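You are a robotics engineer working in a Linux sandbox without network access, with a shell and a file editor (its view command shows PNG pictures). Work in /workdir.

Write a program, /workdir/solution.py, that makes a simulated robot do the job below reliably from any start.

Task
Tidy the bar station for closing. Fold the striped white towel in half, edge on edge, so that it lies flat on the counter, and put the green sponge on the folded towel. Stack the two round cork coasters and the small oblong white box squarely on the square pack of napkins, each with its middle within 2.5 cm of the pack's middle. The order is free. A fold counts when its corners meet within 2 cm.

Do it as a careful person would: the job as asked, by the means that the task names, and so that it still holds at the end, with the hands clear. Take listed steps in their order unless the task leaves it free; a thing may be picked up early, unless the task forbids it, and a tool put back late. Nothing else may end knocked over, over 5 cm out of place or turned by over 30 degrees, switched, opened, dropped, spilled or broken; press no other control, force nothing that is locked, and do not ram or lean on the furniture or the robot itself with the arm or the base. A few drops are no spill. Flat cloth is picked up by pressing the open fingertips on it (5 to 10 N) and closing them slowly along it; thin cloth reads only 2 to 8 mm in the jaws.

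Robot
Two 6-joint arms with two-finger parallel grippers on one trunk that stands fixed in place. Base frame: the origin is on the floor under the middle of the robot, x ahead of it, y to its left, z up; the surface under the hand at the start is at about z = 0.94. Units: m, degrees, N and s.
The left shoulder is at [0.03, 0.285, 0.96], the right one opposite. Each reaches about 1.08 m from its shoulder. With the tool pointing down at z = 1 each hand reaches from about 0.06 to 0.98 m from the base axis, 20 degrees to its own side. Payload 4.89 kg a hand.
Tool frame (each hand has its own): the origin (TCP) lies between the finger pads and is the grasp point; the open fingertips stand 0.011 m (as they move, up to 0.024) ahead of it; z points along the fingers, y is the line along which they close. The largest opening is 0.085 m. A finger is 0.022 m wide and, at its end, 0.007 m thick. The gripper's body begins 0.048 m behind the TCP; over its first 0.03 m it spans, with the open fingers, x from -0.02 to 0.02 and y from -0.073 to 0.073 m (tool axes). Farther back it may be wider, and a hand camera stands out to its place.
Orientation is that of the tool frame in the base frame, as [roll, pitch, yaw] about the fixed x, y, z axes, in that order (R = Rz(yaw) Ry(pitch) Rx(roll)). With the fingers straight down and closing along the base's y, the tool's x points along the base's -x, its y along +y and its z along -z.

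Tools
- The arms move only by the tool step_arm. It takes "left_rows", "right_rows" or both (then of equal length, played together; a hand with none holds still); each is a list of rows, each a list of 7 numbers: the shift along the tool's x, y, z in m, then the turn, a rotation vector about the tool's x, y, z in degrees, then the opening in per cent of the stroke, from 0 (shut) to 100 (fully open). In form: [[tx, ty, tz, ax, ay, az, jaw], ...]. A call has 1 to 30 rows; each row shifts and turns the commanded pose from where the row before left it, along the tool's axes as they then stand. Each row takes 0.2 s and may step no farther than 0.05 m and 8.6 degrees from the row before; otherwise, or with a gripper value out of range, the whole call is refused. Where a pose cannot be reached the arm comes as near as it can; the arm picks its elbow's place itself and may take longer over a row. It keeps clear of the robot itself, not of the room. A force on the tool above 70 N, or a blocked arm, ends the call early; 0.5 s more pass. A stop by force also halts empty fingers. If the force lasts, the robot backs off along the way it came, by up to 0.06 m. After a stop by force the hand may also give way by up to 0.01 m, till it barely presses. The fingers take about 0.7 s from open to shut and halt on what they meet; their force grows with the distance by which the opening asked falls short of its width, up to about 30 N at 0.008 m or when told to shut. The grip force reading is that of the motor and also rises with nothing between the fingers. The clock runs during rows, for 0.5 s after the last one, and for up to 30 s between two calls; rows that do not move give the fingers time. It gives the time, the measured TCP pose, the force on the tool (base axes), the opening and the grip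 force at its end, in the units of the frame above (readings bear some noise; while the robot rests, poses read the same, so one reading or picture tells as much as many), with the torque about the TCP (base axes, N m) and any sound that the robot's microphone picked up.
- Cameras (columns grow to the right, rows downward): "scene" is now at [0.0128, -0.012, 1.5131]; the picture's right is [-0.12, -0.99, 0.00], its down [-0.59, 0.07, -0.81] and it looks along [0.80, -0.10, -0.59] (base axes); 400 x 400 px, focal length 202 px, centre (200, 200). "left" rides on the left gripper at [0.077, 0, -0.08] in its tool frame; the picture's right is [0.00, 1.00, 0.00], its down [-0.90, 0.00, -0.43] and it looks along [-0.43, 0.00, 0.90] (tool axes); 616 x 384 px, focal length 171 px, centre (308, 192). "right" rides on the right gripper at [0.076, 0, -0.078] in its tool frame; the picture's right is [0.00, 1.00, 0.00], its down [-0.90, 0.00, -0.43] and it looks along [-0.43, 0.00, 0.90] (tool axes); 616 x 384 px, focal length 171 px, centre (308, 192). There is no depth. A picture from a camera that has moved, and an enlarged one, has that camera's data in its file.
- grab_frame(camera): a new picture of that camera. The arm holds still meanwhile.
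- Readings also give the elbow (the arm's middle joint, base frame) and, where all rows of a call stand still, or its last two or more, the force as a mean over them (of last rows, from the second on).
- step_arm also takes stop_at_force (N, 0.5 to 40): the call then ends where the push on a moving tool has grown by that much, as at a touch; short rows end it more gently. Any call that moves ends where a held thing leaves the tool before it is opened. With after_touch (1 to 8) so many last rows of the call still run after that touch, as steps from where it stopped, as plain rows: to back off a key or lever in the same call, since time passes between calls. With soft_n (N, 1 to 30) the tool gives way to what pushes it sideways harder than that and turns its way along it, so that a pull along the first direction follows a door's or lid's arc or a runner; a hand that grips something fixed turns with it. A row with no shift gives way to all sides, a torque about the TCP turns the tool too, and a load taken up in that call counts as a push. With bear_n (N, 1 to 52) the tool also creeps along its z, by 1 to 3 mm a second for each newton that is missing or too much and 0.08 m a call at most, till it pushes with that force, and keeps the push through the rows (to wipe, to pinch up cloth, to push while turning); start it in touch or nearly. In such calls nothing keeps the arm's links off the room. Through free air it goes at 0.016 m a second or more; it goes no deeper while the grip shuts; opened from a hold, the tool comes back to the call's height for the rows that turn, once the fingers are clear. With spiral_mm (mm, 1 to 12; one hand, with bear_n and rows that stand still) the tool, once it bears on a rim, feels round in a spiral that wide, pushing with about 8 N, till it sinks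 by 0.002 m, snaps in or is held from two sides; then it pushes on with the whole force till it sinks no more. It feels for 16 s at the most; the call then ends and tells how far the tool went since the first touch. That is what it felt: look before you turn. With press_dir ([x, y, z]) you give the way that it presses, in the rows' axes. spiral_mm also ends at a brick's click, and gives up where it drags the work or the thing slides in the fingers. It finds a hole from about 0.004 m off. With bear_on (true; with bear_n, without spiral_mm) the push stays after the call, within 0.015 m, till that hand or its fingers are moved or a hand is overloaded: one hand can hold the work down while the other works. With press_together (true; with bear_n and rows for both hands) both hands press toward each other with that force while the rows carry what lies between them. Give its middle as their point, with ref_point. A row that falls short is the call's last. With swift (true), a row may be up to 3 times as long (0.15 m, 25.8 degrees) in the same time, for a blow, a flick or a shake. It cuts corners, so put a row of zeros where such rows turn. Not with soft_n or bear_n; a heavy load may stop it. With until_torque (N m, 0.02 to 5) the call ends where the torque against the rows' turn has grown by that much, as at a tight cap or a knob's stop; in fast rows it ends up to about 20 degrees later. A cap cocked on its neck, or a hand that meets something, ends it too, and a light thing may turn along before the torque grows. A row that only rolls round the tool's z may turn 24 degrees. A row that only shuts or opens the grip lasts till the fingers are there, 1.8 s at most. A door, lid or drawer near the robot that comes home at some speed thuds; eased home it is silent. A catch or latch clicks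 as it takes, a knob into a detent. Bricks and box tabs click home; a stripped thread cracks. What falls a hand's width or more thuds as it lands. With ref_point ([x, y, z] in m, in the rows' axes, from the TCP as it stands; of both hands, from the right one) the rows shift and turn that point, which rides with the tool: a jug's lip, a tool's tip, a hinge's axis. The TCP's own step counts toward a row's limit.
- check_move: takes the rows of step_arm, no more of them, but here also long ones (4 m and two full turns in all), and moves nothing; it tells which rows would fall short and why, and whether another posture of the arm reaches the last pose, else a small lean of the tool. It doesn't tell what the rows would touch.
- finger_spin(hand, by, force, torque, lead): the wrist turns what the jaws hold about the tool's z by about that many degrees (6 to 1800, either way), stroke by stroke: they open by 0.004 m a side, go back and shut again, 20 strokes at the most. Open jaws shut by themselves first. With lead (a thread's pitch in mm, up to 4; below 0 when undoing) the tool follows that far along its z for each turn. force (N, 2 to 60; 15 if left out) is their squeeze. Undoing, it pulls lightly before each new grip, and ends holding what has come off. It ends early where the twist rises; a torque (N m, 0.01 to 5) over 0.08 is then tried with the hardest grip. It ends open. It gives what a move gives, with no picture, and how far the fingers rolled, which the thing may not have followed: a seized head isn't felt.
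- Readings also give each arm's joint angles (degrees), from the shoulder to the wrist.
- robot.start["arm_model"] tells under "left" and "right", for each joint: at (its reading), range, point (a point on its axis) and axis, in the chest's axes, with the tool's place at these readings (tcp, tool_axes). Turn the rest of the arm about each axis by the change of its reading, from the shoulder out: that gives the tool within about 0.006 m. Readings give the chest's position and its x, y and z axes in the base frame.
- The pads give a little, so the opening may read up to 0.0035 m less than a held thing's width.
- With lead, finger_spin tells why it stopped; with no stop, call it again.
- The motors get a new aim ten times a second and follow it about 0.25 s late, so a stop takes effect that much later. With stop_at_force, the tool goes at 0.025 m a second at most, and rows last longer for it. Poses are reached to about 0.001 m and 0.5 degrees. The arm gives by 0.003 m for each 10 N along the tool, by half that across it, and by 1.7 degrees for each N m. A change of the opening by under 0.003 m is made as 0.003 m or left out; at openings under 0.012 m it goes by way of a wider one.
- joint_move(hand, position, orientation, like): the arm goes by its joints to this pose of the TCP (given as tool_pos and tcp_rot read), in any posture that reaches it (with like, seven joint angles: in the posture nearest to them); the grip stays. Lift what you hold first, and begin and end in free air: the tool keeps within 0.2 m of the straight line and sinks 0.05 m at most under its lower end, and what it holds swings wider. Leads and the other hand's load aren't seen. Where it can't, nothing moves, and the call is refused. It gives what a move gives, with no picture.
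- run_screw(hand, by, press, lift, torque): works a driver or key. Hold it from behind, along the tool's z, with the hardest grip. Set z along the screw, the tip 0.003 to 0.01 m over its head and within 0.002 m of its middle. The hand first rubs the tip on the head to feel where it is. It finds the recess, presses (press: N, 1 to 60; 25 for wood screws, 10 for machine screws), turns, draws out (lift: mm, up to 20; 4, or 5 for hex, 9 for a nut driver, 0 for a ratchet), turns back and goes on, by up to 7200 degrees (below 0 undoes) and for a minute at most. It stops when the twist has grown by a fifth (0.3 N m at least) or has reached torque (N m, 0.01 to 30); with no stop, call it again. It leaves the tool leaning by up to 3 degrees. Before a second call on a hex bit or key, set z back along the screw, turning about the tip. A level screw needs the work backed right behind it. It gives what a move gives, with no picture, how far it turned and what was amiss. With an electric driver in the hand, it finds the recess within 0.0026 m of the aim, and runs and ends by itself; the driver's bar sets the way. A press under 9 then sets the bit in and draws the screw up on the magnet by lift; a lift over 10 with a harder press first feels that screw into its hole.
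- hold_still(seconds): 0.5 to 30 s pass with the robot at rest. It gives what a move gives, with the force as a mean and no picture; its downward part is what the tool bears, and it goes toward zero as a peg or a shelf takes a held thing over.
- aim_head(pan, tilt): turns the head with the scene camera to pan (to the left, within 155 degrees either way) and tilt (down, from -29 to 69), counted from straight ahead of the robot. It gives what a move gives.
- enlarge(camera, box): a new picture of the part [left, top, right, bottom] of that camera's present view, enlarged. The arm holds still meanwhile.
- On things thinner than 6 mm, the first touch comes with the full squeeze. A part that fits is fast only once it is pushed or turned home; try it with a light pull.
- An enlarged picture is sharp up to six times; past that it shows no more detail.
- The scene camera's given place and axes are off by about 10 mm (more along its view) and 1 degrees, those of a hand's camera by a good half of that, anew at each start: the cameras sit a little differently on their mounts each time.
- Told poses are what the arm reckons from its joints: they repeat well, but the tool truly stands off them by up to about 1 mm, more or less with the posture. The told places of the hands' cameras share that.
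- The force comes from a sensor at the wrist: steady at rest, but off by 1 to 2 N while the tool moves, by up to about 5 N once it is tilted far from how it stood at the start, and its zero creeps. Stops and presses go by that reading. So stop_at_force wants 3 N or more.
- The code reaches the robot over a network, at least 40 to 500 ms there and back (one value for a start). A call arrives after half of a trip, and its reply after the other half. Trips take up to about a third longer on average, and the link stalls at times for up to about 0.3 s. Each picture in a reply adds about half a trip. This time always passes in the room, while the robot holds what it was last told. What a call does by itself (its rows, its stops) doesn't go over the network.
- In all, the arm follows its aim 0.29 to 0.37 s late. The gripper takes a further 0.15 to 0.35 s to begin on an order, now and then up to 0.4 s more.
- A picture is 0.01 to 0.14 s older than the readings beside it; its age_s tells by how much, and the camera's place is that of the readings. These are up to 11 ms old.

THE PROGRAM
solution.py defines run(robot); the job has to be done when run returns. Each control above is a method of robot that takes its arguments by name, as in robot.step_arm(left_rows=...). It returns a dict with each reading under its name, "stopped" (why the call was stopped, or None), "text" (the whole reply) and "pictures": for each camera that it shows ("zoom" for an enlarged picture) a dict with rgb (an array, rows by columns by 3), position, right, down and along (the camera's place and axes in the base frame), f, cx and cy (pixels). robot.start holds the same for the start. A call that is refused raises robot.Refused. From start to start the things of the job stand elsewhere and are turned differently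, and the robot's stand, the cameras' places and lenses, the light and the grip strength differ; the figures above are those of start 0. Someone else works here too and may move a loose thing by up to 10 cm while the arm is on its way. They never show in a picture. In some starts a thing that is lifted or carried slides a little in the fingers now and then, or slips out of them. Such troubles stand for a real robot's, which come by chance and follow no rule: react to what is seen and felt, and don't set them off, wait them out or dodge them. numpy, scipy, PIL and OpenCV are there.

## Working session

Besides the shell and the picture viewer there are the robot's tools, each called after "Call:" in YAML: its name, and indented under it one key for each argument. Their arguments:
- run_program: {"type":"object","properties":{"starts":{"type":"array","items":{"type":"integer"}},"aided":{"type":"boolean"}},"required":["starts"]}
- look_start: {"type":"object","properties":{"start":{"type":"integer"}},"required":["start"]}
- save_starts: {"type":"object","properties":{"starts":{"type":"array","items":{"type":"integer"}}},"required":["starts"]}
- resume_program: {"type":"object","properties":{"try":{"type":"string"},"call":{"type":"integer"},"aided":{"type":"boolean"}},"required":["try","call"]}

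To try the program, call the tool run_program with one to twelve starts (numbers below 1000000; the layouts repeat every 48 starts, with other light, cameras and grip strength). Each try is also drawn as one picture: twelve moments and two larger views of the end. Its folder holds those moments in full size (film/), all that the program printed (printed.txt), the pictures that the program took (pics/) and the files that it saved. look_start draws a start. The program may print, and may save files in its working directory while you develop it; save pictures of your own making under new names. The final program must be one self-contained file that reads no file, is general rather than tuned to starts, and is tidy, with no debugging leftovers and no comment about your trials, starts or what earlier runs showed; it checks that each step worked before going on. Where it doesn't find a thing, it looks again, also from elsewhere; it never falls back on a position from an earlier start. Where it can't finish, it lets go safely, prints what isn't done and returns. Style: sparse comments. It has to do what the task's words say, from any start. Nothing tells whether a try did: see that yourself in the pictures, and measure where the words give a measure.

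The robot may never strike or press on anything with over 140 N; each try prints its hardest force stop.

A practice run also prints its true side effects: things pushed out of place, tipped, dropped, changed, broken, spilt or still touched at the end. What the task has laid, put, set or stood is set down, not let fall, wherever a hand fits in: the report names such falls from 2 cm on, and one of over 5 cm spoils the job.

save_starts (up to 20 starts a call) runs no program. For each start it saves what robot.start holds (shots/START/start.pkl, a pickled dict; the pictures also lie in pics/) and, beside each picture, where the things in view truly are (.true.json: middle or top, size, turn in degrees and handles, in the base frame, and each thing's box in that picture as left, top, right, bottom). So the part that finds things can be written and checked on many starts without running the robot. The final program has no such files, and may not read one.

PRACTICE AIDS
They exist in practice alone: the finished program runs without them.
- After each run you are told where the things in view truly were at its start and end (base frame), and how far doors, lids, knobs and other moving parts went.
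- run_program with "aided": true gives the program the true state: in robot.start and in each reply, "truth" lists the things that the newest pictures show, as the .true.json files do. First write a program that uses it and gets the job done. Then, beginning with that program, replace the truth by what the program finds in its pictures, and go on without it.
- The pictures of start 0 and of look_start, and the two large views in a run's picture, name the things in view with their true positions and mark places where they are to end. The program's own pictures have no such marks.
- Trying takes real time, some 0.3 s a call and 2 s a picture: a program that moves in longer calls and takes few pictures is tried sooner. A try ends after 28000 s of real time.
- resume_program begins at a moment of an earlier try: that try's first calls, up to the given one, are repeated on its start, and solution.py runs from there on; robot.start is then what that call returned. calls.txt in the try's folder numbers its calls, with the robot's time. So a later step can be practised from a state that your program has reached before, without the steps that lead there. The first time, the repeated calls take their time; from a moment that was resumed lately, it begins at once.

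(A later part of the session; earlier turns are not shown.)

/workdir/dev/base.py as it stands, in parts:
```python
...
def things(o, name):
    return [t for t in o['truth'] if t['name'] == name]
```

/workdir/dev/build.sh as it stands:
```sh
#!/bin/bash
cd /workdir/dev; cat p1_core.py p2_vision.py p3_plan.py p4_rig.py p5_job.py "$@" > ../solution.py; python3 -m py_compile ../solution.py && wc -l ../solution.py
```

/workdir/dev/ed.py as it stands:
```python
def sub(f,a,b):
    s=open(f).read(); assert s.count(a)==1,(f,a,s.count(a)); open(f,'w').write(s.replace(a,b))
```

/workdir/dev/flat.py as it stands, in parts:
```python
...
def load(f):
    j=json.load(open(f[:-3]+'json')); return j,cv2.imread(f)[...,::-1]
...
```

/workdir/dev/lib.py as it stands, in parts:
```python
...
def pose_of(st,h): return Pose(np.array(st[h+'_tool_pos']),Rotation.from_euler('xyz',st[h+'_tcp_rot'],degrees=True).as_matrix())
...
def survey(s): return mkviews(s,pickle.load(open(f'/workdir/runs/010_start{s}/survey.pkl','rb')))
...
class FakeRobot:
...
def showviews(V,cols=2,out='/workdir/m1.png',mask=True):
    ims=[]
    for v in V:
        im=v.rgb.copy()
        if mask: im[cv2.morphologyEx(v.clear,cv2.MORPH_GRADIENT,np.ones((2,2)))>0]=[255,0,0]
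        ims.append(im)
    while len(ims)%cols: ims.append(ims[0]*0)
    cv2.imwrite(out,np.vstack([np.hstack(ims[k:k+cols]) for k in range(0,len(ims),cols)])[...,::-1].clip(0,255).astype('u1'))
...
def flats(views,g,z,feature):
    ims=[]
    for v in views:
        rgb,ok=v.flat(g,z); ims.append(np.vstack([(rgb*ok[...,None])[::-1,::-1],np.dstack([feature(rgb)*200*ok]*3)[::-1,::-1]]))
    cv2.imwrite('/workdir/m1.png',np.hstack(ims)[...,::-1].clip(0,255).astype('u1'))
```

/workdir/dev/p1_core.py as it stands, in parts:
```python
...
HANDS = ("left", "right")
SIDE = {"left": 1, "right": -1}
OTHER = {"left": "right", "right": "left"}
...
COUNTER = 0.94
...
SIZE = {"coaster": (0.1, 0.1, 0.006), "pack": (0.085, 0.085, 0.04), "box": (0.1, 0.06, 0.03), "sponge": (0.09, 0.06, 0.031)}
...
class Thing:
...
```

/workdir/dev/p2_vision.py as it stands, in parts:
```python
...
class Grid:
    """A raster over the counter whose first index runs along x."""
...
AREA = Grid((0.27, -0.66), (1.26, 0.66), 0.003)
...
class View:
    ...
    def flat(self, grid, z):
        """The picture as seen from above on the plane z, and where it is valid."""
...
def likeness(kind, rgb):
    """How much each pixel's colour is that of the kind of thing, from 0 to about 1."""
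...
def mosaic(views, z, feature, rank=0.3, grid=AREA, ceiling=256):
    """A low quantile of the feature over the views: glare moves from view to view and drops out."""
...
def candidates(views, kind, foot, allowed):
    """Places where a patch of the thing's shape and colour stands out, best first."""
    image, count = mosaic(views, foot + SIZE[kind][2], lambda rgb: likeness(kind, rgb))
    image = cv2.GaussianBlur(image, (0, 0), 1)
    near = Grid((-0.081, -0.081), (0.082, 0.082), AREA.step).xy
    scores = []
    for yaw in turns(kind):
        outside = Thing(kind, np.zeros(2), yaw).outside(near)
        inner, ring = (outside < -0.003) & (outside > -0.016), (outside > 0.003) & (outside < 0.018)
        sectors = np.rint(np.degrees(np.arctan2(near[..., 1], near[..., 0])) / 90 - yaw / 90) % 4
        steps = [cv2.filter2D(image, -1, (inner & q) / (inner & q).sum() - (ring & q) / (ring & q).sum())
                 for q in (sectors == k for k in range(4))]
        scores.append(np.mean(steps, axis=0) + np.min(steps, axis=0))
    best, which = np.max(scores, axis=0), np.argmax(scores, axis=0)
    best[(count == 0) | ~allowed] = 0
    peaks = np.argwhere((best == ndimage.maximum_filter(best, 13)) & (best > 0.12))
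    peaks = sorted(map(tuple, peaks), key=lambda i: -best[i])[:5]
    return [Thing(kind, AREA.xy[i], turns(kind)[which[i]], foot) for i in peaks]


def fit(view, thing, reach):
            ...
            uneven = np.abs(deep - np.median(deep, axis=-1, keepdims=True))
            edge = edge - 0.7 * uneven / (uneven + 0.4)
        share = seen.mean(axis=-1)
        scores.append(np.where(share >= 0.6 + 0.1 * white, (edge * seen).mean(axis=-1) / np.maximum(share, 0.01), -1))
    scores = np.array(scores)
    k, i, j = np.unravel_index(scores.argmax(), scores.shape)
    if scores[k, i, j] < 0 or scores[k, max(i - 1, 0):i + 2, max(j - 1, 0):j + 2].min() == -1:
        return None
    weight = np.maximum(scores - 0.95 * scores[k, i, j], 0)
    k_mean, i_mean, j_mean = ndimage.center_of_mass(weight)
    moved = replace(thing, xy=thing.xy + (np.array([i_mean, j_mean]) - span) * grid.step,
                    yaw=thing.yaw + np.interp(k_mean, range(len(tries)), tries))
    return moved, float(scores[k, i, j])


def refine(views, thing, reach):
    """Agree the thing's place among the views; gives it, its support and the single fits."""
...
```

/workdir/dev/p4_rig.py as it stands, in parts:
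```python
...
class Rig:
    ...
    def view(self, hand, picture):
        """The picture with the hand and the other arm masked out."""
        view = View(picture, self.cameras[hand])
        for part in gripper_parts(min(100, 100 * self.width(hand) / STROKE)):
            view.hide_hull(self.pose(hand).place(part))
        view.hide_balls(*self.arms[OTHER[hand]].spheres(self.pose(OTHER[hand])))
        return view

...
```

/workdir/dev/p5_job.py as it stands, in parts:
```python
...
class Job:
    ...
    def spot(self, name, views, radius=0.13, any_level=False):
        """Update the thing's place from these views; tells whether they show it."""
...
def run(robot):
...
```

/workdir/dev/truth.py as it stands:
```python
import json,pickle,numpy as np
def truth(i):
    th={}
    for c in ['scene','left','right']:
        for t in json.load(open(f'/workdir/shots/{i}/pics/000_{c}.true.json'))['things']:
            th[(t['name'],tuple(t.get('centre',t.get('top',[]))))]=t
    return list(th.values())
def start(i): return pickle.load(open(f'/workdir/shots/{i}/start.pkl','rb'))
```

```bash
cd /workdir/dev; cat >> lib.py <<'E'
def plain(run):
    """job after the recorded first sweep(s) of a plain run, and a function for its views by picture number"""
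    s=int(run.split('start')[-1]); S=start(s if glob.glob(f'/workdir/shots/{s}/start.pkl') else s%48); job=Job(FakeRobot(S)); rig=job.rig; mount={}
    for h in HANDS:
        P=pose_of(S,h); p=S['pictures'][h]; mount[h]=(P.R.T@(np.array(p['position'])-P.p),np.array([p[k] for k in('right','down','along')])@P.R)
    F=sorted((f for f in glob.glob(f'/workdir/runs/{run}/pics/*.png') if '/000_' not in f),key=lambda f:int(f.split('/')[-1].split('_')[0]))
    J=[(int(f.split('/')[-1].split('_')[0]),f.split('_')[-1][:-4],json.load(open(f[:-3]+'json'))) for f in F]
    def tool(h,j):
        A=np.array([j[k] for k in('right','down','along')]); R=Rotation.from_matrix(A.T@mount[h][1]); return np.array(j['position'])-R.as_matrix()@mount[h][0],R.as_euler('xyz',degrees=True)
    def mk(k,jaw=0.085):
        n,h,j=J[k]; st={}
        st[h+'_tool_pos'],st[h+'_tcp_rot']=tool(h,j); o=OTHER[h]; st[h+'_grip_width']=jaw
        m=[x for x in J if x[1]==o and abs(x[0]-n)==1]
        st[o+'_tool_pos'],st[o+'_tcp_rot']=tool(o,m[0][2]) if m else ([0.36,SIDE[o]*0.4,1.2],[180,0,180])
        rig.state=st; return rig.view(h,dict(j,rgb=cv2.imread(F[k])[...,::-1]))
    pos=[0]
    def sweep(st):
        a=pos[0]; pos[0]+=2*len(st); return [mk(k) for k in range(a,pos[0])]
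    job.sweep=sweep
    return job,mk,[x[0] for x in J]
E
cat > t33.py <<'E'
from lib import *
job,mk,N=plain('042_start204')
try: job.survey()
except Trouble as t: print(t)
print({k:(t.xy,round(t.yaw)) for k,t in job.things.items()})
V=[mk(k) for k in range(18)]
allowed=np.ones(AREA.xy.shape[:2],bool)
for g in candidates(V,'sponge',COUNTER,allowed):
    r=refine(V,g,0.018); print(g.xy,g.yaw,r[0].xy,r[1],[(round(f[2],2)) for f in r[2]])
g=Thing('sponge',np.array([0.993,0.404]),0)
for yaw in range(0,180,30):
    r=refine(V,replace(g,yaw=yaw),0.018); print(yaw,r[0].xy,r[0].yaw,r[1],[(round(f[2],2)) for f in r[2]])
print([c.tint for c in job.rig.cameras.values()],[c.error for c in job.rig.cameras.values()])
G=Grid((0.9,0.3),(1.1,0.5),0.001); flats([v for v in V if v.flat(G,0.971)[1].mean()>0.2],G,0.971,lambda rgb:likeness('sponge',rgb))
E
python3 t33.py
```

```text
not found: sponge
{'towel': (array([0.5445, 0.2805]), 90), 'first coaster': (array([ 0.5534, -0.0478]), 0), 'second coaster': (array([ 0.4564, -0.2028]), 0), 'box': (array([0.8329, 0.0643]), 0), 'pack': (array([ 0.8257, -0.1036]), 29)}
[0.975 0.399] 160 [0.9873 0.4027] 0.3826330003045153 [0.42, 0.36, 0.39, 0.44, 0.35, 0.42, 0.33]
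[ 0.828 -0.102] 10 [ 0.8293 -0.0973] 0.2121665004792688 [0.2, 0.25, 0.21, 0.24, 0.22, 0.2, 0.12, 0.18, 0.21, 0.22]
0 [0.9941 0.401 ] -8.669946271777722 0.3103440193368161 [0.34, 0.3, 0.32, 0.32, 0.34, 0.27]
30 [0.9969 0.4205] 29.28376048935758 0.40379015357048176 [0.37, 0.51, 0.42, 0.22, 0.41, 0.37, 0.37]
60 [1.0059 0.4004] 56.84321258232117 0.33766664838734983 [0.42, 0.37, 0.32, 0.35, 0.32, 0.28]
90 [0.9955 0.4009] 101.10081728745162 0.43708743289607976 [0.5, 0.4, 0.45, 0.5, 0.42, 0.4]
120 [0.9934 0.405 ] 122.01045186496962 0.6949284903679369 [0.56, 0.75, 0.7, 0.7, 0.64, 0.61, 0.74]
150 [0.9919 0.4056] 138.0326897235644 0.46241699551138754 [0.47, 0.46, 0.46, 0.54, 0.48, 0.46, 0.4]
[array([0.9556, 0.9545, 1.0894], dtype=float32), array([0.968 , 0.9587, 1.0731], dtype=float32)] [array([ 0.0039, -0.0026, -0.0009, -0.026 , -0.0488,  0.0804]), array([ 0.0036,  0.0046,  0.0058,  0.0041, -0.0514,  0.0837])]
```

View /workdir/m1.png

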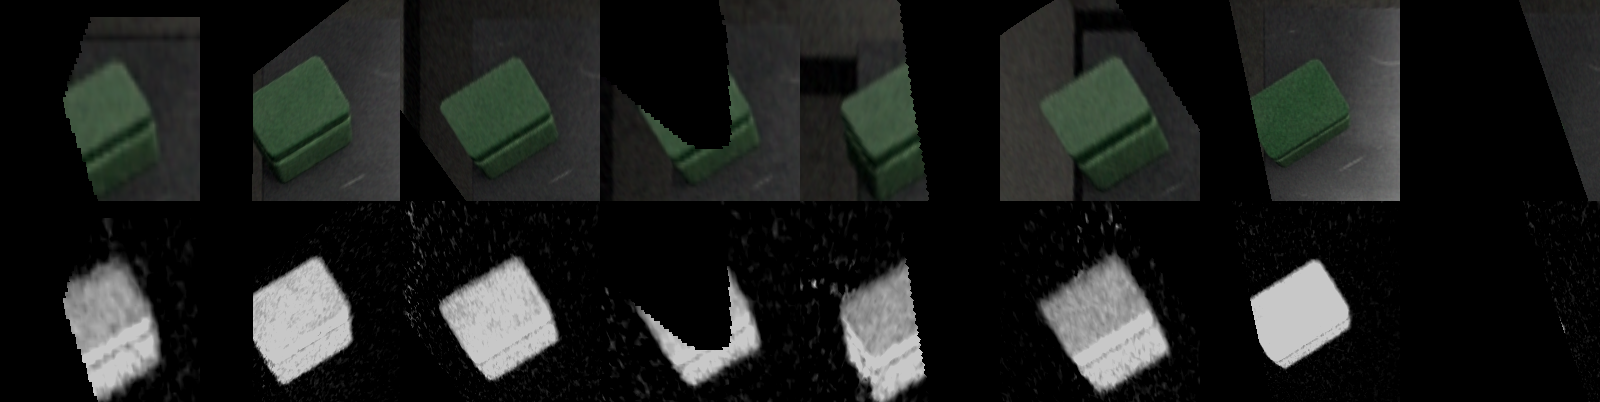

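```bash
cd /workdir/dev; cat > t34.py <<'E'
from lib import *
job,mk,N=plain('042_start224'); job.survey()
print({k:(t.xy,round(t.yaw)) for k,t in job.things.items()})
ks=[k for k,n in enumerate(N) if 57<=n<=87]; print([(k,N[k]) for k in ks])
showviews([mk(k) for k in ks[1:9]])
E
python3 t34.py; sed -n 55,90p ../runs/042_start224/calls.txt | tr '\n' ';'
```

```text
{'towel': (array([0.5441, 0.181 ]), 89), 'first coaster': (array([ 0.5315, -0.3018]), 0), 'second coaster': (array([ 0.6456, -0.1152]), 0), 'box': (array([ 0.9259, -0.1464]), 0), 'sponge': (array([0.9779, 0.3052]), 76), 'pack': (array([0.8764, 0.0393]), 60)}
[(15, 57), (16, 60), (17, 61), (18, 63), (19, 64), (20, 80), (21, 81), (22, 86), (23, 87)]
55 115.8 s step_arm;56 117.3 s step_arm;57 119.0 s step_arm;58 120.1 s step_arm;59 121.8 s step_arm;60 124.3 s step_arm;61 126.4 s step_arm;62 128.3 s step_arm;63 130.1 s step_arm;64 130.1 s grab_frame;65 130.2 s grab_frame;66 132.0 s step_arm;67 133.7 s step_arm;68 136.4 s step_arm;69 136.5 s grab_frame;70 136.6 s grab_frame;71 138.7 s step_arm;72 138.7 s grab_frame;73 138.8 s grab_frame;74 143.3 s step_arm;75 143.4 s grab_frame;76 143.5 s grab_frame;77 147.2 s step_arm;78 147.3 s grab_frame;79 147.4 s grab_frame;80 150.1 s step_arm;81 150.2 s grab_frame;82 150.3 s grab_frame;83 153.4 s step_arm;84 153.5 s grab_frame;85 153.6 s grab_frame;86 157.1 s step_arm;87 157.2 s grab_frame;88 157.3 s grab_frame;89 163.8 s step_arm;90 163.9 s grab_frame;
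```

View /workdir/m1.png

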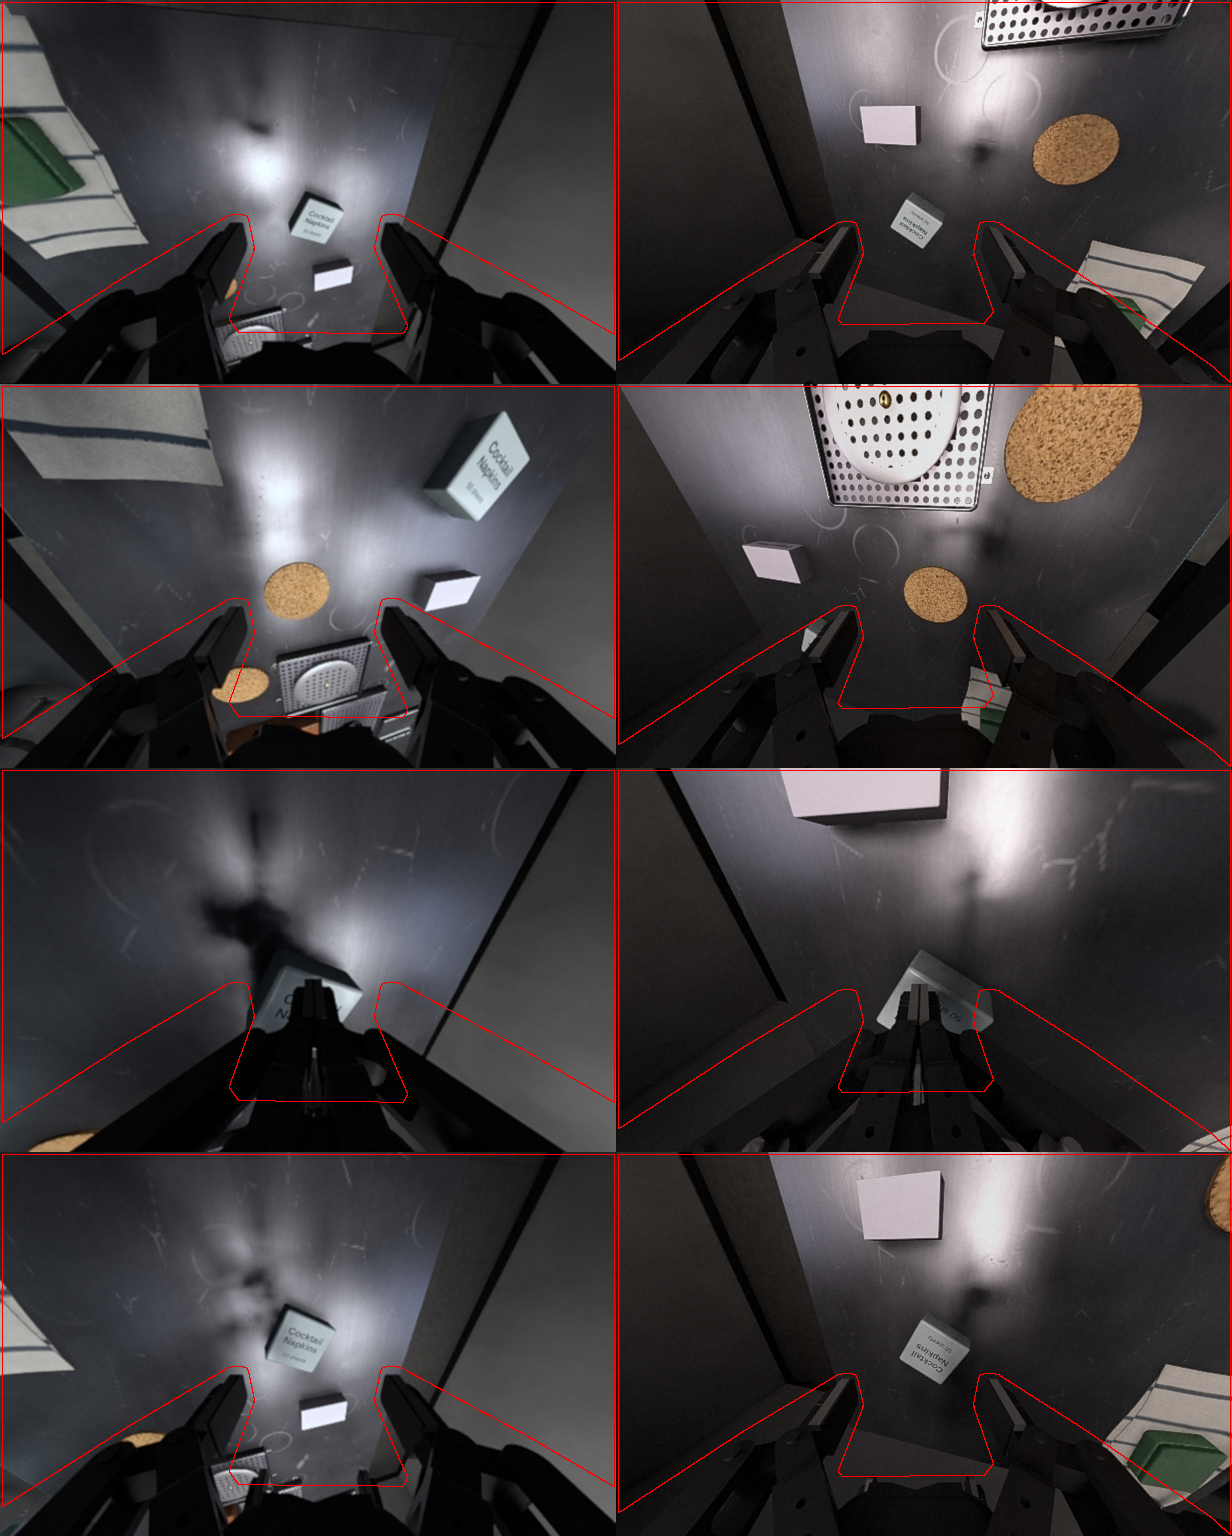

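```bash
cd /workdir/dev; cat > t34.py <<'E'
from lib import *
job,mk,N=plain('042_start224'); job.survey()
job.things['towel']=Thing('towel',np.array([0.5,0.184]),0,size=(0.15,0.3,0.006)); job.things['sponge']=Thing('sponge',np.array([0.5,0.184]),90,0.946)
job.things['second coaster']=Thing('coaster',np.array([0.879,0.04]),0,0.98)
_r=refine
def refine(v,t,r):
    o=_r(v,t,r); print('  refine',t.xy,t.foot,r,'->',o[0].xy,o[1],len(o[2])); return o
V=[mk(22),mk(23)]
print(job.spot('second coaster',V)); V=[mk(24),mk(25)]
print(job.spot('second coaster',V,0.2,True)); V+=[mk(k) for k in range(26,36)]
print(job.spot('second coaster',V,2,True))
E
python3 t34.py
```

```text
False
False
False
scipy/ndimage/_measurements.py:1550: RuntimeWarning: invalid value encountered in scalar divide
  results = [sum_labels(input * grids[dir].astype(float), labels, index) / normalizer
```

```bash
cd /workdir/dev; python3 - <<'E'
from ed import sub
sub('p2_vision.py','''    weight = np.maximum(scores - 0.95 * scores[k, i, j], 0)
''','''    weight = np.maximum(scores - 0.95 * scores[k, i, j], 1e-9)
''')
sub('p2_vision.py','''    image, count = mosaic(views, foot + SIZE[kind][2], lambda rgb: likeness(kind, rgb))
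    image = cv2.GaussianBlur(image, (0, 0), 1)
''','''    image, count = mosaic(views, foot + SIZE[kind][2], lambda rgb: likeness(kind, rgb))
    if kind == "sponge":
        # Its walls are green too, but only its footprint is green on both levels.
        image = np.minimum(image, mosaic(views, foot, lambda rgb: likeness(kind, rgb))[0])
    image = cv2.GaussianBlur(image, (0, 0), 1)
''')
E
python3 t33.py | head -4; sed -i 's/^_r=refine/import lib; _r=refine/; s/^V=\[mk(22)/lib.refine=refine; V=[mk(22)/' t34.py; python3 t34.py; ./build.sh dbg.py
```

```text
{'towel': (array([0.5436, 0.2804]), 90), 'first coaster': (array([ 0.4563, -0.2031]), 0), 'second coaster': (array([ 0.5535, -0.0473]), 0), 'sponge': (array([0.9928, 0.4043]), 122), 'box': (array([0.8332, 0.0646]), 0), 'pack': (array([ 0.8256, -0.103 ]), 29)}
[0.993 0.402] 120 [0.9925 0.4042] 0.7070068053340199 [0.57, 0.77, 0.71, 0.71, 0.64, 0.62, 0.75]
[ 0.84  -0.105] 130 [ 0.8433 -0.0936] 0.2739091079851606 [0.3, 0.25, 0.26, 0.33, 0.23, 0.18, 0.29, 0.32, 0.25]
0 [0.9934 0.3987] -8.223304383318423 0.31036656687878733 [0.33, 0.3, 0.33, 0.33, 0.32, 0.34, 0.26]
  refine [0.879 0.04 ] 0.98 0.012 -> [0.8862 0.0475] 0.014791935667810724 2
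False
  refine [0.879 0.04 ] 0.98 0.012 -> [0.8904 0.0339] 0.014141864846596347 2
False
  refine [0.879 0.04 ] 0.98 0.012 -> [0.8824 0.048 ] 0.009466103323232767 7
  refine [ 0.516 -0.501] 0.98 0.008 -> [ 0.5234 -0.5071] 0.3847961566179593 1
  refine [ 0.531 -0.294] 0.98 0.008 -> [ 0.5356 -0.2997] 0.3307328626082087 5
  refine [ 0.645 -0.495] 0.98 0.008 -> [ 0.6407 -0.5019] 0.305067418140956 3
  refine [ 0.585 -0.165] 0.94 0.008 -> [ 0.5846 -0.1656] 0.7956472334980853 7
  refine [ 0.51  -0.531] 0.94 0.008 -> [ 0.5178 -0.5367] 0.30280328611081836 1
  refine [ 0.645 -0.564] 0.94 0.008 -> [ 0.6426 -0.5577] 0.2647133631069375 3
  refine [ 0.5846 -0.1656] 0.94 0.004 -> [ 0.5846 -0.1655] 0.7956528166001655 7
True
1549 ../solution.py
```

Call:
run_program:
  starts: [224,228,203,215,231,192,223]
  aided: true

```text
start 224: the program ran to its end; ended at 221 s after 122 calls; force stops 0; side effects: none; picture: runs/044_start224/film.png
truly, at the start (base frame, m): bar towel middle [0.544, 0.181, 0.941], its own corners [[0.69, 0.023, 0.941], [0.692, 0.325, 0.941], [0.408, 0.333, 0.941], [0.406, 0.032, 0.943]], 100% lying open; coaster middle [0.646, -0.116, 0.943], turned -40.0 degrees; napkin pack middle [0.879, 0.039, 0.96], turned -29.0 degrees; coaster middle [0.532, -0.303, 0.943], turned -26.0 degrees; cocktail pick box middle [0.927, -0.148, 0.955], turned 90.0 degrees; sponge middle [0.978, 0.305, 0.956]; rinser plate middle [0.695, -0.338, 0.963], slid to -0.0 (shut 0.0, open 0.006)
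truly, at the end (base frame, m): bar towel middle [0.505, 0.183, 0.942], its own corners [[0.572, 0.023, 0.943], [0.582, 0.325, 0.943], [0.573, 0.332, 0.941], [0.566, 0.031, 0.941]], 52% lying open; coaster middle [0.878, 0.039, 0.983], turned -42.0 degrees; napkin pack middle [0.879, 0.039, 0.96], turned -29.0 degrees; coaster middle [0.879, 0.038, 0.989], turned -28.0 degrees; cocktail pick box middle [0.879, 0.04, 1.007], turned 151.0 degrees; sponge middle [0.507, 0.181, 0.958]; ice block middle [0.64, -0.558, 1.01], turned 85.0 degrees; cutting board middle [0.579, -0.634, 0.96], turned 92.0 degrees; rinser plate middle [0.695, -0.338, 0.963], slid to -0.0 (shut 0.0, open 0.006)
truly, parts that move: rinser plate slides from 0 (shut) to 6 (open) mm: -0 at the start, -0 to -0 on the way, -0 at the end

start 228: the program ran to its end; ended at 249 s after 122 calls; force stops 0; side effects: none; picture: runs/044_start228/film.png
truly, at the start (base frame, m): bar towel middle [0.544, 0.231, 0.941], its own corners [[0.69, 0.073, 0.941], [0.692, 0.375, 0.941], [0.408, 0.383, 0.941], [0.406, 0.082, 0.943]], 100% lying open; mixing counter top [0.76, -0.6, 0.94], turned 90.0 degrees; coaster middle [0.554, -0.171, 0.943], turned 112.0 degrees; napkin pack middle [0.902, -0.09, 0.96], turned 157.0 degrees; coaster middle [0.439, -0.34, 0.943], turned -177.0 degrees; cocktail pick box middle [0.881, 0.103, 0.955], turned 90.0 degrees; sponge middle [0.956, 0.255, 0.956]; rinser plate middle [0.695, -0.288, 0.963], slid to -0.0 (shut 0.0, open 0.006); ice block middle [0.64, -0.508, 1.01], turned 85.0 degrees; small shaker tin middle [0.775, -0.525, 1.183], turned 90.0 degrees; shaker tin middle [0.775, -0.525, 1.05], turned 90.0 degrees; cutting board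 middle [0.579, -0.584, 0.96], turned 92.0 degrees
truly, at the end (base frame, m): bar towel middle [0.505, 0.234, 0.942], its own corners [[0.577, 0.078, 0.942], [0.579, 0.38, 0.943], [0.573, 0.381, 0.941], [0.566, 0.08, 0.941]], 52% lying open; mixing counter top [0.76, -0.6, 0.94], turned 90.0 degrees; coaster middle [0.902, -0.093, 0.983], turned 112.0 degrees; napkin pack middle [0.902, -0.09, 0.96], turned 157.0 degrees; coaster middle [0.901, -0.092, 0.989], turned -160.0 degrees; cocktail pick box middle [0.899, -0.092, 1.007], turned 67.0 degrees; sponge middle [0.506, 0.234, 0.958]; ice block middle [0.64, -0.508, 1.01], turned 85.0 degrees; cutting board middle [0.579, -0.584, 0.96], turned 92.0 degrees; rinser plate middle [0.695, -0.288, 0.963], slid to -0.0 (shut 0.0, open 0.006); small shaker tin middle [0.775, -0.525, 1.183], turned 90.0 degrees
truly, parts that move: rinser plate slides from 0 (shut) to 6 (open) mm: -0 at the start, -0 to -0 on the way, -0 at the end

start 203: the program ran to its end; ended at 245 s after 134 calls; force stops 0; side effects: none; picture: runs/044_start203/film.png
truly, at the start (base frame, m): bar towel middle [0.594, 0.231, 0.941], its own corners [[0.74, 0.073, 0.941], [0.742, 0.375, 0.941], [0.458, 0.383, 0.941], [0.456, 0.082, 0.943]], 100% lying open; coaster middle [0.571, -0.101, 0.943], turned -53.0 degrees; napkin pack middle [0.706, -0.007, 0.96], turned -169.0 degrees; coaster middle [0.53, -0.259, 0.943], turned 136.0 degrees; cocktail pick box middle [1.053, 0.183, 0.955], turned 90.0 degrees; sponge middle [0.857, 0.233, 0.956]; rinser plate middle [0.745, -0.288, 0.963], slid to -0.0 (shut 0.0, open 0.006)
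truly, at the end (base frame, m): bar towel middle [0.55, 0.234, 0.942], its own corners [[0.624, 0.077, 0.942], [0.622, 0.379, 0.943], [0.611, 0.386, 0.941], [0.618, 0.085, 0.941]], 51% lying open; coaster middle [0.708, -0.009, 0.983], turned -52.0 degrees; napkin pack middle [0.706, -0.007, 0.96], turned -169.0 degrees; coaster middle [0.708, -0.009, 0.989], turned 135.0 degrees; cocktail pick box middle [0.706, -0.008, 1.007], turned 100.0 degrees; sponge middle [0.553, 0.235, 0.958]; ice block middle [0.69, -0.508, 1.01], turned 85.0 degrees; cutting board middle [0.629, -0.584, 0.96], turned 92.0 degrees
truly, parts that move: rinser plate slides from 0 (shut) to 6 (open) mm: -0 at the start, -0 to -0 on the way, -0 at the end
Trouble: the fingers met something on their way down

start 215: the program ran to its end; ended at 296 s after 141 calls; force stops 0; side effects: none; picture: runs/044_start215/film.png
truly, at the start (base frame, m): bar towel middle [0.716, -0.017, 0.941], its own corners [[0.931, -0.026, 0.941], [0.719, 0.189, 0.941], [0.513, -0.006, 0.941], [0.724, -0.221, 0.943]], 100% lying open; coaster middle [0.833, -0.252, 0.943], turned 111.0 degrees; napkin pack middle [0.919, -0.116, 0.96], turned -30.0 degrees; coaster middle [1.033, -0.383, 0.943], turned -3.0 degrees; cocktail pick box middle [0.985, 0.199, 0.955], turned 135.0 degrees; sponge middle [1.03, 0.385, 0.956]
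truly, at the end (base frame, m): bar towel middle [0.689, -0.046, 0.942], its own corners [[0.847, -0.113, 0.943], [0.641, 0.108, 0.943], [0.636, 0.109, 0.941], [0.84, -0.113, 0.941]], 51% lying open; coaster middle [0.919, -0.118, 0.983], turned 111.0 degrees; napkin pack middle [0.919, -0.116, 0.96], turned -30.0 degrees; coaster middle [0.919, -0.118, 0.989], turned -10.0 degrees; cocktail pick box middle [0.918, -0.118, 1.007], turned 60.0 degrees; sponge middle [0.688, -0.044, 0.958]
truly, parts that move: rinser plate slides from 0 (shut) to 6 (open) mm: -0 at the start, -0 to -0 on the way, -0 at the end

start 231: the program ran to its end; ended at 332 s after 169 calls; force stops 0; side effects: none; picture: runs/044_start231/film.png
truly, at the start (base frame, m): bar towel middle [0.956, -0.131, 0.941], its own corners [[0.81, 0.026, 0.941], [0.808, -0.275, 0.941], [1.092, -0.283, 0.941], [1.094, 0.018, 0.943]], 100% lying open; mixing counter top [0.74, 0.7, 0.94], turned -90.0 degrees; coaster middle [0.901, 0.165, 0.943], turned 3.0 degrees; napkin pack middle [0.718, 0.151, 0.96], turned -111.0 degrees; coaster middle [1.06, 0.327, 0.943], turned 112.0 degrees; cocktail pick box middle [0.424, 0.021, 0.955], turned -90.0 degrees; sponge middle [0.56, 0.006, 0.956]; rinser plate middle [0.805, 0.388, 0.963], slid to -0.0 (shut 0.0, open 0.006); small shaker tin middle [0.725, 0.625, 1.183], turned -90.0 degrees; shaker tin middle [0.725, 0.625, 1.05], turned -90.0 degrees
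truly, at the end (base frame, m): bar towel middle [0.793, -0.068, 0.942], its own corners [[0.874, 0.082, 0.941], [0.854, -0.219, 0.941], [0.859, -0.218, 0.943], [0.864, 0.083, 0.945]], 53% lying open; mixing counter top [0.74, 0.7, 0.94], turned -90.0 degrees; coaster middle [0.717, 0.151, 0.983], turned 3.0 degrees; napkin pack middle [0.718, 0.151, 0.96], turned -111.0 degrees; coaster middle [0.717, 0.152, 0.989], turned 110.0 degrees; cocktail pick box middle [0.717, 0.152, 1.007], turned -111.0 degrees; sponge middle [0.795, -0.069, 0.958]; small shaker tin middle [0.725, 0.625, 1.183], turned -90.0 degrees
truly, parts that move: rinser plate slides from 0 (shut) to 6 (open) mm: -0 at the start, -0 to -0 on the way, -0 at the end
Trouble: the fingers met something on their way down

start 192: the program ran to its end; ended at 378 s after 188 calls; force stops 0; side effects: none; picture: runs/044_start192/film.png
truly, at the start (base frame, m): bar towel middle [0.956, -0.131, 0.941], its own corners [[0.81, 0.027, 0.941], [0.808, -0.275, 0.941], [1.092, -0.283, 0.941], [1.094, 0.018, 0.943]], 100% lying open; mixing counter top [0.74, 0.7, 0.94], turned -90.0 degrees; coaster middle [1.065, 0.153, 0.943], turned 76.0 degrees; napkin pack middle [0.558, 0.174, 0.96], turned -180.0 degrees; coaster middle [1.055, 0.328, 0.943], turned -45.0 degrees; cocktail pick box middle [0.57, 0.008, 0.955], turned -90.0 degrees; sponge middle [0.449, -0.214, 0.956]; rinser plate middle [0.805, 0.388, 0.963], slid to -0.0 (shut 0.0, open 0.006); small shaker tin middle [0.725, 0.625, 1.183], turned -90.0 degrees
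truly, at the end (base frame, m): bar towel middle [0.792, -0.067, 0.942], its own corners [[0.862, 0.089, 0.941], [0.861, -0.212, 0.941], [0.862, -0.218, 0.943], [0.86, 0.084, 0.945]], 53% lying open; coaster middle [0.557, 0.175, 0.983], turned 86.0 degrees; napkin pack middle [0.558, 0.174, 0.96], turned -180.0 degrees; coaster middle [0.558, 0.173, 0.989], turned -50.0 degrees; cocktail pick box middle [0.559, 0.175, 1.007], turned -90.0 degrees; sponge middle [0.796, -0.065, 0.958]; small shaker tin middle [0.725, 0.625, 1.183], turned -90.0 degrees
truly, parts that move: rinser plate slides from 0 (shut) to 6 (open) mm: -0 at the start, -0 to -0 on the way, -0 at the end
Trouble: the fingers met something on their way down
Trouble: the fingers met something on their way down

start 223: the program ran to its end; ended at 250 s after 123 calls; force stops 0; side effects: none; picture: runs/044_start223/film.png
truly, at the start (base frame, m): bar towel middle [0.544, 0.231, 0.941], its own corners [[0.69, 0.073, 0.941], [0.692, 0.375, 0.941], [0.408, 0.383, 0.941], [0.406, 0.082, 0.943]], 100% lying open; coaster middle [0.581, -0.052, 0.943], turned 83.0 degrees; napkin pack middle [0.914, -0.105, 0.96], turned 162.0 degrees; coaster middle [0.433, -0.32, 0.943], turned -12.0 degrees; cocktail pick box middle [0.757, 0.032, 0.955], turned 90.0 degrees; sponge middle [0.919, 0.323, 0.956]; rinser plate middle [0.695, -0.288, 0.963], slid to -0.0 (shut 0.0, open 0.006)
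truly, at the end (base frame, m): bar towel middle [0.503, 0.231, 0.942], its own corners [[0.568, 0.072, 0.943], [0.58, 0.374, 0.943], [0.577, 0.377, 0.941], [0.561, 0.076, 0.941]], 51% lying open; coaster middle [0.913, -0.104, 0.983], turned 72.0 degrees; napkin pack middle [0.914, -0.105, 0.96], turned 162.0 degrees; coaster middle [0.914, -0.104, 0.989], turned -3.0 degrees; cocktail pick box middle [0.913, -0.105, 1.007], turned 73.0 degrees; sponge middle [0.507, 0.233, 0.958]; ice block middle [0.64, -0.508, 1.01], turned 85.0 degrees; cutting board middle [0.579, -0.584, 0.96], turned 92.0 degrees; rinser plate middle [0.695, -0.288, 0.963], slid to -0.0 (shut 0.0, open 0.006); small shaker tin middle [0.775, -0.525, 1.183], turned 90.0 degrees
truly, parts that move: rinser plate slides from 0 (shut) to 6 (open) mm: -0 at the start, -0 to -0 on the way, -0 at the end
```

```bash
cd /workdir/dev; ls; wc -l p*.py; grep -n -B12 -A12 "met something" /workdir/runs/044_start203/log.txt | cut -c1-220 | head -80
```

```text
a.txt
ana10.py
ana11.py
ana9.py
base.py
build.sh
cal0.pkl
cal10.pkl
cal16.pkl
cal23.pkl
cal25.pkl
cal3.pkl
cal30.pkl
cal33.pkl
cal36.pkl
cal46.pkl
cal5.pkl
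cal8.pkl
dbg.py
e1.py
e2.py
e3.py
e4.py
e5.py
e6.py
ed.py
flat.py
flat2.py
foldstat.py
holds.pkl
inj.py
inj2.py
kin.py
lib.py
mont.py
old
others.py
others2.py
p1_core.py
p1_old.txt
p2_old.txt
p2_vision.py
p3_plan.py
p4_rig.py
p5_job.py
rep.py
stack.pkl
stop1.py
t1.py
t10.py
t11.py
t12.py
t13.py
t14.py
t15.py
t16.py
t17.py
t18.py
t19.py
t2.py
t20.py
t21.py
t22.py
t23.py
t24.py
t25.py
t26.py
t27.py
t28.py
t29.py
t3.py
t30.py
t31.py
t32.py
t33.py
t34.py
t4.py
t5.py
t6.py
t7.py
t8.py
t9.py
towelcases.pkl
truth.py
tw_a.pkl
tw_b.pkl
x1.py
x10.py
x11.py
x2.py
x3.py
x4.py
x5.py
x6.py
x7.py
x8.py
x9.py
x_base.py
  227 p1_core.py
  294 p2_vision.py
  328 p3_plan.py
  133 p4_rig.py
  494 p5_job.py
 1476 total
73-bring first coaster
74-  #48 t=113 2s n=10 l[0.57,-0.029,1.09] F[0.2,0.,0.] w85.2 g0 r[0.571,-0.172,1.09] F[0.4,-0.4,0.2] w85.2 g0 
75-spot first coaster
76-     refine coaster [0.57,-0.101] r0.012 0.80 n2
77-     refine coaster [0.57,-0.101] r0.004 0.80 n2
78-  -> True [0.57,-0.101] yaw 0 foot 0.940 true [0.571, -0.101, 0.943] tilt 0 err 0.8
79-carry first coaster
80-take first coaster
81-  #51 t=115 2s n=5 l[0.57,-0.03,1.015] F[0.2,0.,0.] w0.0 g29 r[0.571,-0.172,1.015] F[-0.2,0.,0.6] w0.0 g32 
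82-  #52 t=119 5s n=12 stop_at_force=4 l[0.57,-0.03,0.97] F[0.8,-0.1,0.6] w0.0 g29 r[0.57,-0.172,0.97] F[-0.5,-0.4,-0.1] w0.0 g32 STOP stopped in row 12 (left hand): the force on the tool changed by as much as was asked;
83-  #53 t=120 2s n=2 stop_at_force=4 l[0.57,-0.03,0.97] F[0.5,0.2,0.3] w0.0 g29 STOP stopped in row 2 (left hand): the force on the tool changed by as much as was asked; the c
84-  #54 t=121 2s n=2 stop_at_force=4 r[0.57,-0.172,0.964] F[0.2,0.,0.8] w0.0 g32 STOP stopped in row 2 (right hand): the force on the tool changed by as much as was asked; the 
85:  TROUBLE in take the fingers met something on their way down
86:  TROUBLE in carry the fingers met something on their way down
87:  TROUBLE in bring the fingers met something on their way down
88:  TROUBLE in pile the fingers met something on their way down
89-let_go
90-  #55 t=124 3s n=10 l[0.57,-0.03,1.095] F[0.6,0.3,-0.6] w85.2 g0 r[0.57,-0.172,1.089] F[0.4,-0.1,-0.4] w84.9 g0 
91-pile
92-find pack
93-  #56 t=127 3s n=10 l[0.707,0.122,1.17] F[0.2,0.1,0.2] w85.2 g0 r[0.706,-0.137,1.171] F[0.4,-0.2,-0.1] w84.9 g0 
94-  ** #57 coaster now at [0.602, -0.039, 0.943] tilt 0
95-spot pack
96-     refine pack [0.706,-0.007] r0.012 0.64 n2
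97-     refine pack [0.706,-0.008] r0.004 0.64 n2
98-  -> True [0.706,-0.008] yaw 10 foot 0.940 true [0.706, -0.007, 0.96] tilt 0 err 1.1
99-bring first coaster
100-  #59 t=130 3s n=9 l[0.593,-0.035,1.09] F[0.4,0.4,-0.1] w85.2 g0 r[0.546,-0.168,1.089] F[0.,-0.4,-0.1] w84.9 g0 
```

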